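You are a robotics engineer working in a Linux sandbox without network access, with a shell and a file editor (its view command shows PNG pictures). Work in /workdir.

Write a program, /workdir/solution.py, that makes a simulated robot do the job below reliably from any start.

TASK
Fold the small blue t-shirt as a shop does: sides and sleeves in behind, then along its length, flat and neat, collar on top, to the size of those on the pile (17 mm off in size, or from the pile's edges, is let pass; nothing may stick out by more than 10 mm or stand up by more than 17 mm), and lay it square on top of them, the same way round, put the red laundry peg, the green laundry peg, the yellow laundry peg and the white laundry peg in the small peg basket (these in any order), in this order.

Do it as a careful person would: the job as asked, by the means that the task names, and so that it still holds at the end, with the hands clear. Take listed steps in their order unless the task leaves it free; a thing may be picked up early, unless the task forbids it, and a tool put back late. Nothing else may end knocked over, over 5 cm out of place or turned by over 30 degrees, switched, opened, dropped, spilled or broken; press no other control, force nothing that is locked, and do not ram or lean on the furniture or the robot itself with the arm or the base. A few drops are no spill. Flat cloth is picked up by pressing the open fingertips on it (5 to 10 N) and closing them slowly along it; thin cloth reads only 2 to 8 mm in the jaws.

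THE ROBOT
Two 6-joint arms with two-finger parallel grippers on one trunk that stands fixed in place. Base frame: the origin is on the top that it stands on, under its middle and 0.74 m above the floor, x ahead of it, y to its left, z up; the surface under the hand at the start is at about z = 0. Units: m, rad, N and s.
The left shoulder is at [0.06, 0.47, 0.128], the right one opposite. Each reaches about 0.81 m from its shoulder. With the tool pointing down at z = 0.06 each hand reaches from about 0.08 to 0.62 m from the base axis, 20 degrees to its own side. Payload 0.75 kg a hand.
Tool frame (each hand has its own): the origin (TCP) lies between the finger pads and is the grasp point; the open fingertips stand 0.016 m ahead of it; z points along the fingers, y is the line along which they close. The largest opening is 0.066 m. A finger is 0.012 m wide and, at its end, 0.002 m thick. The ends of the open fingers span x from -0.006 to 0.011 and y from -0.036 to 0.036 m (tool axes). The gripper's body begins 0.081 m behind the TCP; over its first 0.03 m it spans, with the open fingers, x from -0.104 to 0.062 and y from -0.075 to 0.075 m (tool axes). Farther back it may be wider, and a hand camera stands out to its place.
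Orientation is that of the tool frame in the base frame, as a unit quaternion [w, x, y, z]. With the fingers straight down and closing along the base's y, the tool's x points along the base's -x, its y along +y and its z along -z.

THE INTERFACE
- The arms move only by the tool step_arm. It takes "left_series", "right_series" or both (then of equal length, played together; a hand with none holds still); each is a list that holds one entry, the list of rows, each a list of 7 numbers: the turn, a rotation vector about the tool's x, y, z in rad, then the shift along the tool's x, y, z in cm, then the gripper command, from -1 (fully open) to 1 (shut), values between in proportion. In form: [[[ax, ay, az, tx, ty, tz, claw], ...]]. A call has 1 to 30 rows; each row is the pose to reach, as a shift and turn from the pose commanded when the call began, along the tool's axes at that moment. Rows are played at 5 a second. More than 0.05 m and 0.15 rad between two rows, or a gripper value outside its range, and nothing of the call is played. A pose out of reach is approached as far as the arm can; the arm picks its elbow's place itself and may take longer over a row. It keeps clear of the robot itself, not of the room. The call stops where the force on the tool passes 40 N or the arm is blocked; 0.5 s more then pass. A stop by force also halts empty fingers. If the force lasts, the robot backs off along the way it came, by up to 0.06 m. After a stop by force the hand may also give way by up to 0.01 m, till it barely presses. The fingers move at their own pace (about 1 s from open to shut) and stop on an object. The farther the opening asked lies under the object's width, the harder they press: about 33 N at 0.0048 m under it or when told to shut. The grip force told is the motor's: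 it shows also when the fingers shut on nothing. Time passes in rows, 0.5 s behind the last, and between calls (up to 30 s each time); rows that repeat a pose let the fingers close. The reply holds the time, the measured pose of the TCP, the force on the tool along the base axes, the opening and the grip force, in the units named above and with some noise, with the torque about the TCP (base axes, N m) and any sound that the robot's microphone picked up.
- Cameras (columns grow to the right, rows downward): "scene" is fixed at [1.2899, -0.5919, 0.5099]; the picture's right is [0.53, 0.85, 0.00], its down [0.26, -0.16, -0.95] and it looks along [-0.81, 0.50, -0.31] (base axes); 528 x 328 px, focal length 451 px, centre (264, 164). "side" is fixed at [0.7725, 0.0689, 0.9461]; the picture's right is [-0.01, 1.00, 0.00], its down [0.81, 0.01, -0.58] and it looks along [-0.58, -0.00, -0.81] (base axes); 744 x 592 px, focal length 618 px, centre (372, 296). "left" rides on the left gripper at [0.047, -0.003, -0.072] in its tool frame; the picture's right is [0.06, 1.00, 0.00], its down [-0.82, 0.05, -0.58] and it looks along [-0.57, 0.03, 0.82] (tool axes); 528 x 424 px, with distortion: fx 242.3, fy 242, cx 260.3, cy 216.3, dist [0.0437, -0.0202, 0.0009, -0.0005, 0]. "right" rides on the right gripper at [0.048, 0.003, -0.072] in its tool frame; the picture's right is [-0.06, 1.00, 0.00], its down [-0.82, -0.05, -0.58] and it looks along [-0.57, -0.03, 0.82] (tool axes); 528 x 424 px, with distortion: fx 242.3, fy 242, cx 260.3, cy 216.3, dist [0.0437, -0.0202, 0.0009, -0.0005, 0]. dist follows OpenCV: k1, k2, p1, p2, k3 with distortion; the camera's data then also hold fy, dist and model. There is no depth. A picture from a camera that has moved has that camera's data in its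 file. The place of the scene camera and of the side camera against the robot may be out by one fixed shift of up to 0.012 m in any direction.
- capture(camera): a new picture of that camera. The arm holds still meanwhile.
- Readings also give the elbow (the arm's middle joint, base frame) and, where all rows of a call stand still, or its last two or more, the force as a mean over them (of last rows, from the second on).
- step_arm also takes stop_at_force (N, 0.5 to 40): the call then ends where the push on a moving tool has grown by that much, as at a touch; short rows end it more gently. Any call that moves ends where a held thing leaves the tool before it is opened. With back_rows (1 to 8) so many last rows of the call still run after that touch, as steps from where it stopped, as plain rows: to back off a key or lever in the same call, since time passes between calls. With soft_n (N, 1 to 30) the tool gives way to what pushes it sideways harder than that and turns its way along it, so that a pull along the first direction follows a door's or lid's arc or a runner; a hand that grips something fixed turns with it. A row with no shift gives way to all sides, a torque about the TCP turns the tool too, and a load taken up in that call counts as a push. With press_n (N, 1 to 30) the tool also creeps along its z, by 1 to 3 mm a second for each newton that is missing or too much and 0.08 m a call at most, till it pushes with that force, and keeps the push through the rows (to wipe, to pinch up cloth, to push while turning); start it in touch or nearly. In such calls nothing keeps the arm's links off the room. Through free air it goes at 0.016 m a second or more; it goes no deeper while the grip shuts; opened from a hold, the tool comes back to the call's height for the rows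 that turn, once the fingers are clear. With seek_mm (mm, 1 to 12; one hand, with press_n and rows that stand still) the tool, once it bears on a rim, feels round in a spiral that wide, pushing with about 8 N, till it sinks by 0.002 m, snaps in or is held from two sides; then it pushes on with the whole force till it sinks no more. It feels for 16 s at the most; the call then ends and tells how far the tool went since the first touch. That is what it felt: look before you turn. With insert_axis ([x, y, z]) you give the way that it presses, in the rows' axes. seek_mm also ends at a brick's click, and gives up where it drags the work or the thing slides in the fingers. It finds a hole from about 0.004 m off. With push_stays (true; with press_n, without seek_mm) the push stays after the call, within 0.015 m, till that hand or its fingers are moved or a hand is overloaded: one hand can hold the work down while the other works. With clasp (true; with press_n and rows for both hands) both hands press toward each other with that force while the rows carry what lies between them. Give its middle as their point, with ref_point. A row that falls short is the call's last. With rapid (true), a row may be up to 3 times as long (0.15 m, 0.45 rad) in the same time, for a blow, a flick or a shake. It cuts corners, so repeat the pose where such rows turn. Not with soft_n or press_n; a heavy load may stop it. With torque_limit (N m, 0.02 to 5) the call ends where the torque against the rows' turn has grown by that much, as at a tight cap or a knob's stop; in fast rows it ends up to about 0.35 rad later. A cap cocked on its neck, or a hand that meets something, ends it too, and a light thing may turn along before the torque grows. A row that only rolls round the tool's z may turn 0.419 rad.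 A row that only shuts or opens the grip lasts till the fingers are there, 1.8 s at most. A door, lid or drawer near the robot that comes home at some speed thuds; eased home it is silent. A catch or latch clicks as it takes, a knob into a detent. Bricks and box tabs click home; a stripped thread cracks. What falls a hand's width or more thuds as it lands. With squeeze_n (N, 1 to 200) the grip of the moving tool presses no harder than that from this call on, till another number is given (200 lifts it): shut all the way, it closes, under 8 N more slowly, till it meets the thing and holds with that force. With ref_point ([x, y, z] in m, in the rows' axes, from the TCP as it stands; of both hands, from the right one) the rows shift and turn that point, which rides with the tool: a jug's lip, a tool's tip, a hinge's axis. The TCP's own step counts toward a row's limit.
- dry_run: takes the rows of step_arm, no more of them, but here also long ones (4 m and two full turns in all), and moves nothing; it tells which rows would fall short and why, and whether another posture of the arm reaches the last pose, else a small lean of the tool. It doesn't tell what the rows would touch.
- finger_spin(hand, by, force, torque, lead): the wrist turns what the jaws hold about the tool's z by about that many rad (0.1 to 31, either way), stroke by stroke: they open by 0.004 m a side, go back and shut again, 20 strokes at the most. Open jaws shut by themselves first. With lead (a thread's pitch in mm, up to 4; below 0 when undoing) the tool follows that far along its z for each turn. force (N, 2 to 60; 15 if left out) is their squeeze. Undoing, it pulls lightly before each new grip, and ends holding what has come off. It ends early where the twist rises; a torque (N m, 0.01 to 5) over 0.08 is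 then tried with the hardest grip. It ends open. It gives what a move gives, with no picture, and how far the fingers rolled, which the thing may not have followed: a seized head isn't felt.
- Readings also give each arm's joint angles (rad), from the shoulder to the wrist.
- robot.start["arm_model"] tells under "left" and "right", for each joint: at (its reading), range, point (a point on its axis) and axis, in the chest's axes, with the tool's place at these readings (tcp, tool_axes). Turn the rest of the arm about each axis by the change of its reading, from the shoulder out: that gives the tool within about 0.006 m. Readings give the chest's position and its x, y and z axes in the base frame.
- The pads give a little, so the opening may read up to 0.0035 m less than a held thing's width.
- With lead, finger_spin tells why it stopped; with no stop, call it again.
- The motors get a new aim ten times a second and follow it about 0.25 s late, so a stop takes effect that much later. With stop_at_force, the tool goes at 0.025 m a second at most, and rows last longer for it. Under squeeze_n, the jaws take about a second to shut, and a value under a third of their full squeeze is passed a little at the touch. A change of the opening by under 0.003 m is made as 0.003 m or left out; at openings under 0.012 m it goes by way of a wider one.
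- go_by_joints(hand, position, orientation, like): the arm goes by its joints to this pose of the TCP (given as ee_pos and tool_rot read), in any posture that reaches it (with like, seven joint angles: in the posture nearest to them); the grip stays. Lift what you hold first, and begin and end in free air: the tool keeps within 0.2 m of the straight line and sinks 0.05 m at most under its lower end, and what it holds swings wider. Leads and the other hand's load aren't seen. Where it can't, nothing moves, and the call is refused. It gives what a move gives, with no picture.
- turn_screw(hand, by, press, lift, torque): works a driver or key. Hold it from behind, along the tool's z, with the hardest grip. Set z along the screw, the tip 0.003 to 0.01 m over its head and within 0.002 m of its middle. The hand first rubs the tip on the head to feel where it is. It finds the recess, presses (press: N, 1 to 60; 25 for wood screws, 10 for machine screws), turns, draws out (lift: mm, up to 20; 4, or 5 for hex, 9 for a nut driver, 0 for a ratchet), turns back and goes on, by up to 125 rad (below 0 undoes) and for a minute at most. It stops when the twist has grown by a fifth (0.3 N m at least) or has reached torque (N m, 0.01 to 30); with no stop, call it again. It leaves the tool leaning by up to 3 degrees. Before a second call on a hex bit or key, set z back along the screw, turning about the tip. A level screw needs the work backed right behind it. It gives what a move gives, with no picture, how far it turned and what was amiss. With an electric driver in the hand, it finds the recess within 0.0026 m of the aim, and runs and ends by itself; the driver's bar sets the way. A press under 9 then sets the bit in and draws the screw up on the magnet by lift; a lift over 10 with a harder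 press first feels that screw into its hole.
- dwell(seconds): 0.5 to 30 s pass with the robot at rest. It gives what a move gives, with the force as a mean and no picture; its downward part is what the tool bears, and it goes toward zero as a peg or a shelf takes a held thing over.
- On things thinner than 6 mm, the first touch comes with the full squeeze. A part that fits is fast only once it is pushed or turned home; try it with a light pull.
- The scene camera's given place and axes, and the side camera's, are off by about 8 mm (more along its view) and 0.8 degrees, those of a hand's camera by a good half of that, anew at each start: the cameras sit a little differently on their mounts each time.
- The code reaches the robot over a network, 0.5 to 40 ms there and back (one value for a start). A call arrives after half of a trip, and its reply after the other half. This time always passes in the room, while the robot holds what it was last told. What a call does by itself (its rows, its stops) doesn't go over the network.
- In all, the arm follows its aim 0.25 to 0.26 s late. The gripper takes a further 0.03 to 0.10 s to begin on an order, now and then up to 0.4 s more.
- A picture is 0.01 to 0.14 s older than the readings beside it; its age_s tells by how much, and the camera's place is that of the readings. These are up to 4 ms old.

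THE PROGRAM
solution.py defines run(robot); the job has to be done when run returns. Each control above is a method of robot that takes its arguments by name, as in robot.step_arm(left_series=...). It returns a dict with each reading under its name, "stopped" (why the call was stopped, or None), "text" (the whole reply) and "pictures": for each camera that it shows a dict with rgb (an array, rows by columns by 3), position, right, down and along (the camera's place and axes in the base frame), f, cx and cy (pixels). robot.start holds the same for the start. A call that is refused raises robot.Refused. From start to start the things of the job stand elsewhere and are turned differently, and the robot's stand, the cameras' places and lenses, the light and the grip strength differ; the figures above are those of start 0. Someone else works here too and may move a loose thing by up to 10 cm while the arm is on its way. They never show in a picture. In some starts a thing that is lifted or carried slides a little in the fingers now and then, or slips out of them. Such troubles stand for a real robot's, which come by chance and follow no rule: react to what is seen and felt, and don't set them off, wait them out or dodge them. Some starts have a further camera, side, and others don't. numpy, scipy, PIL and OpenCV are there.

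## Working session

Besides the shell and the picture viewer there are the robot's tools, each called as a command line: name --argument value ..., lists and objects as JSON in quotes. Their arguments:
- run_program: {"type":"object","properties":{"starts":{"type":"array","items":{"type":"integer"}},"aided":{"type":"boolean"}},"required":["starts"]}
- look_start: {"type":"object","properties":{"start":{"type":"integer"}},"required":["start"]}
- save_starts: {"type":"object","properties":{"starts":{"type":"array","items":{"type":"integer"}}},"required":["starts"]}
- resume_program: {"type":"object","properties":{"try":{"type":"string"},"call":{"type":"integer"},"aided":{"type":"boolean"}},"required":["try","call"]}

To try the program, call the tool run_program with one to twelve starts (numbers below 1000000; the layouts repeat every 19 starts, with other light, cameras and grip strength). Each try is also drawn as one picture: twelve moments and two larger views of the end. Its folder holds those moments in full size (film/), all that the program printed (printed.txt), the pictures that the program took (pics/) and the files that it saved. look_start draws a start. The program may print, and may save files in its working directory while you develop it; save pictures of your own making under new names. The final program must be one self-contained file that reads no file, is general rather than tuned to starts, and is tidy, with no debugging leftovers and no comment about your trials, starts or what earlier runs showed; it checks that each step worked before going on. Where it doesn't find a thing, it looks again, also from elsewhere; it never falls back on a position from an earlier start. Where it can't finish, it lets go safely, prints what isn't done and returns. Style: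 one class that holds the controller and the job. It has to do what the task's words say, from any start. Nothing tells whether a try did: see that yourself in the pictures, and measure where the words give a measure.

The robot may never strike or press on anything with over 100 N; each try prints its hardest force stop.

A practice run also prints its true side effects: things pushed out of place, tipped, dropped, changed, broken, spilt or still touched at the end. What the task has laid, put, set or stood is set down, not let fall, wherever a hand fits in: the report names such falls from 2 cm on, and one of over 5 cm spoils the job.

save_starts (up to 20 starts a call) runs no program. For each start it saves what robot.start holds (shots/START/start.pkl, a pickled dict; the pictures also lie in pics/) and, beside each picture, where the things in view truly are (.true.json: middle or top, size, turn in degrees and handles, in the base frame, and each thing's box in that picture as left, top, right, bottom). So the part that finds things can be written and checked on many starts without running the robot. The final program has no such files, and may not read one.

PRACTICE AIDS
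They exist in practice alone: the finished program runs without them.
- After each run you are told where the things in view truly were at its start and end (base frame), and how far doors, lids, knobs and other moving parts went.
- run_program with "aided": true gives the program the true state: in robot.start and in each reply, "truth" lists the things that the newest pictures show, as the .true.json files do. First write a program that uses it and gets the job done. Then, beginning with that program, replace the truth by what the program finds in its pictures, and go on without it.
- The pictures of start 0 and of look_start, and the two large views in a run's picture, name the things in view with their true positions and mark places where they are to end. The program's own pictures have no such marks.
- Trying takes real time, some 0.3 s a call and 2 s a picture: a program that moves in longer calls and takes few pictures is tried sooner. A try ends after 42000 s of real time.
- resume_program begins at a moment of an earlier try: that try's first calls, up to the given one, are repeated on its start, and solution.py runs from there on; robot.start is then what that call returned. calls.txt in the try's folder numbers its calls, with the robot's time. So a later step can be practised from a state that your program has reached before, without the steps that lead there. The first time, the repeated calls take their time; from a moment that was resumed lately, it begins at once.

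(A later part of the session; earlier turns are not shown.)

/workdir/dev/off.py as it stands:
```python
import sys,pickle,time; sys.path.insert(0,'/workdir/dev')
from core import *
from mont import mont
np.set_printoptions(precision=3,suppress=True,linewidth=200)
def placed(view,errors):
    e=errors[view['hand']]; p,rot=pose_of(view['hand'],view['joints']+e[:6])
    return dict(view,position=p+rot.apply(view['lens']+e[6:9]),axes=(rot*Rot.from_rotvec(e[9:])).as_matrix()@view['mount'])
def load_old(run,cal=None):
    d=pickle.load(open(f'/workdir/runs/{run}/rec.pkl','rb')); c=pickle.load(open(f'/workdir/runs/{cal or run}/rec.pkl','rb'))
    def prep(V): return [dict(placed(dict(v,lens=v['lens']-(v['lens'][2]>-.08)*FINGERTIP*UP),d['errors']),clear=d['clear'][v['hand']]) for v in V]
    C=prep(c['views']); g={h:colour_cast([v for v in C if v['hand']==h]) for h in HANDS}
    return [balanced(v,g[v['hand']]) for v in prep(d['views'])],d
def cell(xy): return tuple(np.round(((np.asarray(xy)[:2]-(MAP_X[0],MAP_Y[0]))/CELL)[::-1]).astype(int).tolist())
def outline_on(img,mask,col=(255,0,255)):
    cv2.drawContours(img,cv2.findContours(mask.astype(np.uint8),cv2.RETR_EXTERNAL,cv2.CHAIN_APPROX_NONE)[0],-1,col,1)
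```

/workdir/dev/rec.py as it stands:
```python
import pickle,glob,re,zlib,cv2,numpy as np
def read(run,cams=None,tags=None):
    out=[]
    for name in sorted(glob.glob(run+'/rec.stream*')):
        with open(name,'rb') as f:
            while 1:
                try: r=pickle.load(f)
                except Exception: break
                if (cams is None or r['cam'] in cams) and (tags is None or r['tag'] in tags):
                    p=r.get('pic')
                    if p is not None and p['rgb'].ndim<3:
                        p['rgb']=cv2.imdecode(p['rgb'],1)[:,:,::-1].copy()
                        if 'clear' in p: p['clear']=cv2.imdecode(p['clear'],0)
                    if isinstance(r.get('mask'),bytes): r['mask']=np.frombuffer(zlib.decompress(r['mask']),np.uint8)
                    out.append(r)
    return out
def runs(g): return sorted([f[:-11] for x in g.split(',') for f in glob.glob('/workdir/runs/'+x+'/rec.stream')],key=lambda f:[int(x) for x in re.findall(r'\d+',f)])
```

```bash
cd /workdir; cat >> dev/truth.txt <<'E'
198 .307 .406 87
199 .333 .593 99
200 .340 .541 70
201 .324 .466 107
202 .321 .532 89
203 .355 .499 92
204 .322 .582 84
205 .305 .399 87
206 .310 .399 76
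207 .330 .586 106
208 .276 .300 81
209 .318 .528 95
E
timeout 570 python3 dev/pure.py '045*'
```

```text
198 size [237 185] edges [-3  5 -5  3] turn -3.1 out 5 ledge 4 up 11 top 33 ok | end vs true pile: size [235 187] edges [-6  8 -6  3] turn -2.2
199 size [237 189] edges [ 4  2 -2  1] turn -1.8 out 6 ledge 3 up 9 top 32 ok | end vs true pile: size [235 188] edges [-2  7  3 -5] turn -0.4
200 size [232 188] edges [-1  2 -5  4] turn -1.8 out 7 ledge 5 up 11 top 33 ok | end vs true pile: size [230 188] edges [ 2 -3 -6  3] turn 0.6
201 size [237 189] edges [ 4  2  3 -4] turn 0.7 out 6 ledge 2 up 9 top 32 ok | end vs true pile: size [234 188] edges [ 1  1 -2  1] turn 2.1
202 size [228 186] edges [-2  2 -1 -2] turn -1.5 out 7 ledge 3 up 8 top 30 ok | end vs true pile: size [227 185] edges [-8  5  2 -7] turn -0.9
203 size [230 194] edges [-2  3  0  4] turn -0.9 out 6 ledge 3 up 9 top 30 ok | end vs true pile: size [231 194] edges [-7  8  1  2] turn -0.6
204 size [232 180] edges [-1  5 -6 -4] turn 1.0 out 7 ledge 2 up 8 top 33 ok | end vs true pile: size [227 180] edges [ 1 -3 -5 -6] turn 1.1
205 size [230 189] edges [ 4 -3  2 -3] turn -0.9 out 6 ledge 9 up 11 top 33 ok | end vs true pile: size [230 189] edges [ 1  0  6 -7] turn -0.6
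206 size [230 193] edges [-1  0 -1  3] turn -0.6 out 9 ledge 0 up 11 top 32 ok | end vs true pile: size [229 193] edges [-4  2  1  1] turn -0.8
207 size [236 187] edges [-1  8 -9  5] turn -2.0 out 4 ledge 2 up 6 top 27 ok | end vs true pile: size [235 185] edges [  3   2 -14   9] turn -0.3
208 size [227 191] edges [-3  0 -1  1] turn -1.1 out 7 ledge 5 up 11 top 33 ok | end vs true pile: size [225 190] edges [ 1 -7 -2  1] turn 0.2
209 size [228 190] edges [-3  1  2 -2] turn -0.2 out 5 ledge 6 up 6 top 28 ok | end vs true pile: size [226 187] edges [  5 -10  -4   1] turn -0.3
```

View /workdir/dev/a.png

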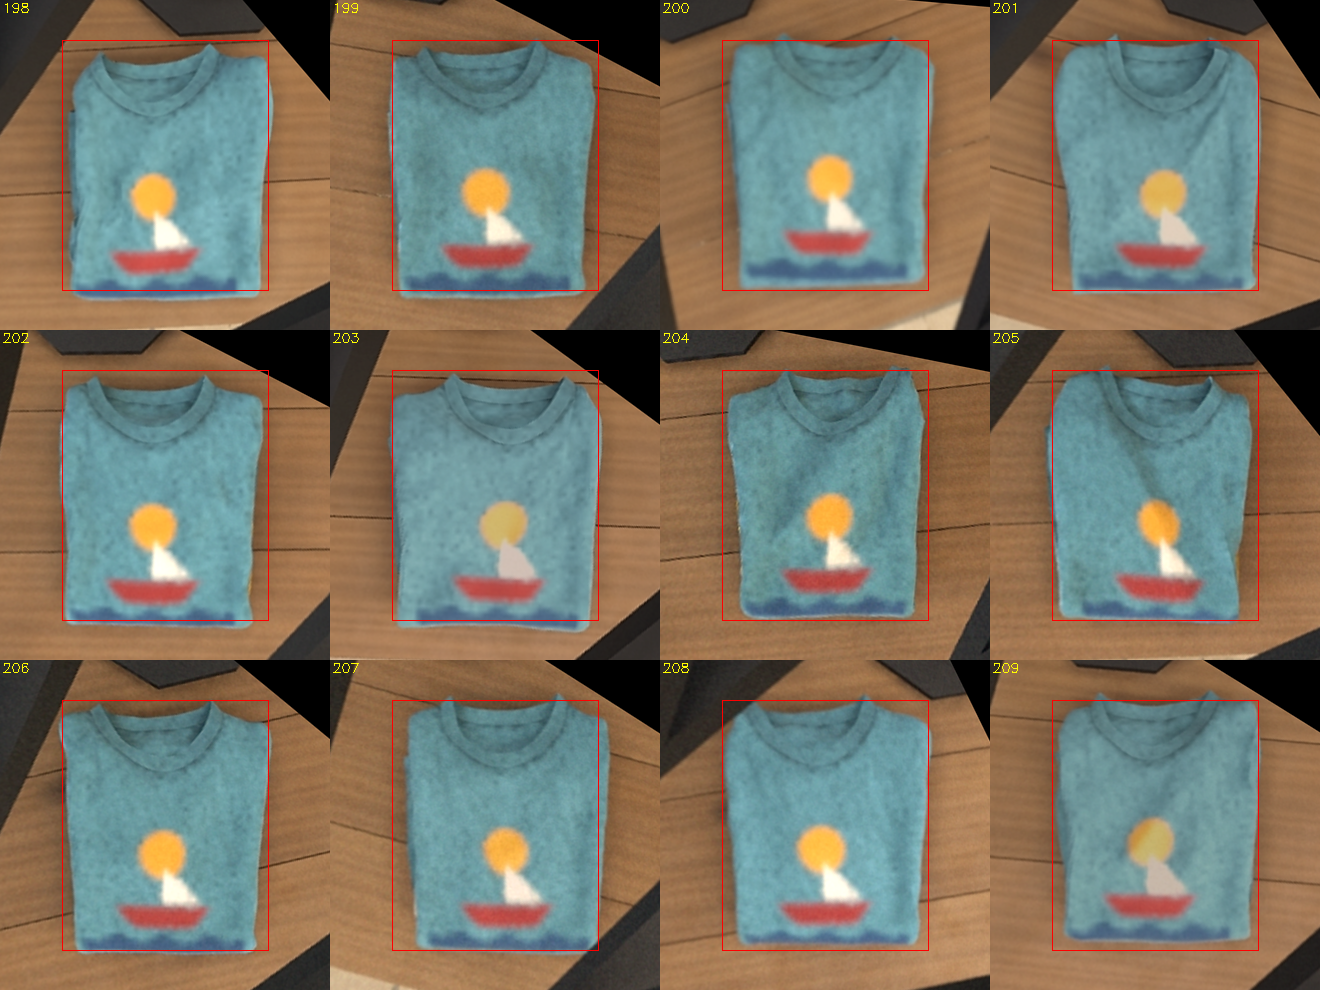

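View /workdir/runs/045_start207/film.png

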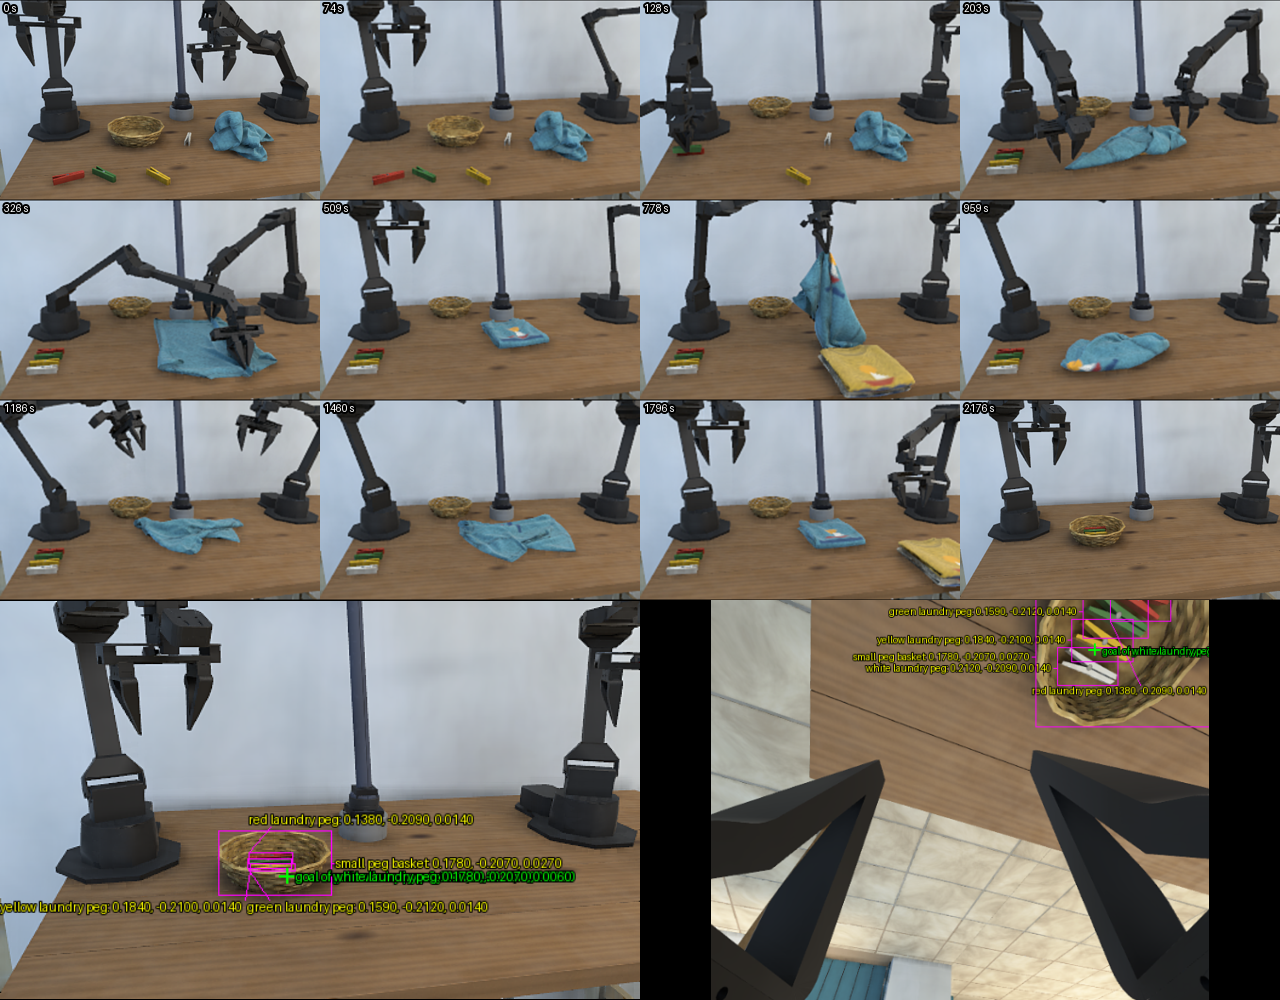

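```bash
cd /workdir; cmp solution.py runs/045_start207/solution.py && echo "same as tested"; python3 -m py_compile solution.py && echo compiles; grep -nE "^(import|from) " solution.py; grep -nE "open\(|pickle|truth|imwrite|imread|/workdir|TODO|debug|trial" solution.py; grep -n "print(" solution.py; grep -c "Not done" runs/045*/printed.txt | tr '\n' ' '; echo; cat runs/045*/printed.txt | sed -E 's/row [0-9]+ \((left|right) hand\)//' | cut -d: -f2- | cut -c1-80 | sort | uniq -c
```

```text
same as tested
compiles
3:from collections import namedtuple
4:from contextlib import suppress
5:from itertools import zip_longest
7:import cv2
8:import numpy as np
9:from scipy import ndimage
10:from scipy.spatial.transform import Rotation as Rot
1053:                print(f"{step.__name__}: {trouble}")
1480:                print(f"spread_shirt: {hitch}")
1791:            print("Not done: the shirt is not folded, and the pegs are not in the basket.")
1801:                print(f"Not done: {failure}.")
runs/045_start198/printed.txt:0 runs/045_start199/printed.txt:0 runs/045_start200/printed.txt:0 runs/045_start201/printed.txt:0 runs/045_start202/printed.txt:0 runs/045_start203/printed.txt:0 runs/045_start204/printed.txt:0 runs/045_start205/printed.txt:0 runs/045_start206/printed.txt:0 runs/045_start207/printed.txt:0 runs/045_start208/printed.txt:0 runs/045_start209/printed.txt:0 
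      1  it is not square on the pile
      1  the basket is not in view
      7  the fingers are empty
      1  the fingers do not hold all layers
      3  the folded shirt is out of reach
      2  the move ended early (out of reach)
      4  the move ended early (stopped in : the held thing left the tool; the commanded 
      1  the shirt does not come flat
```

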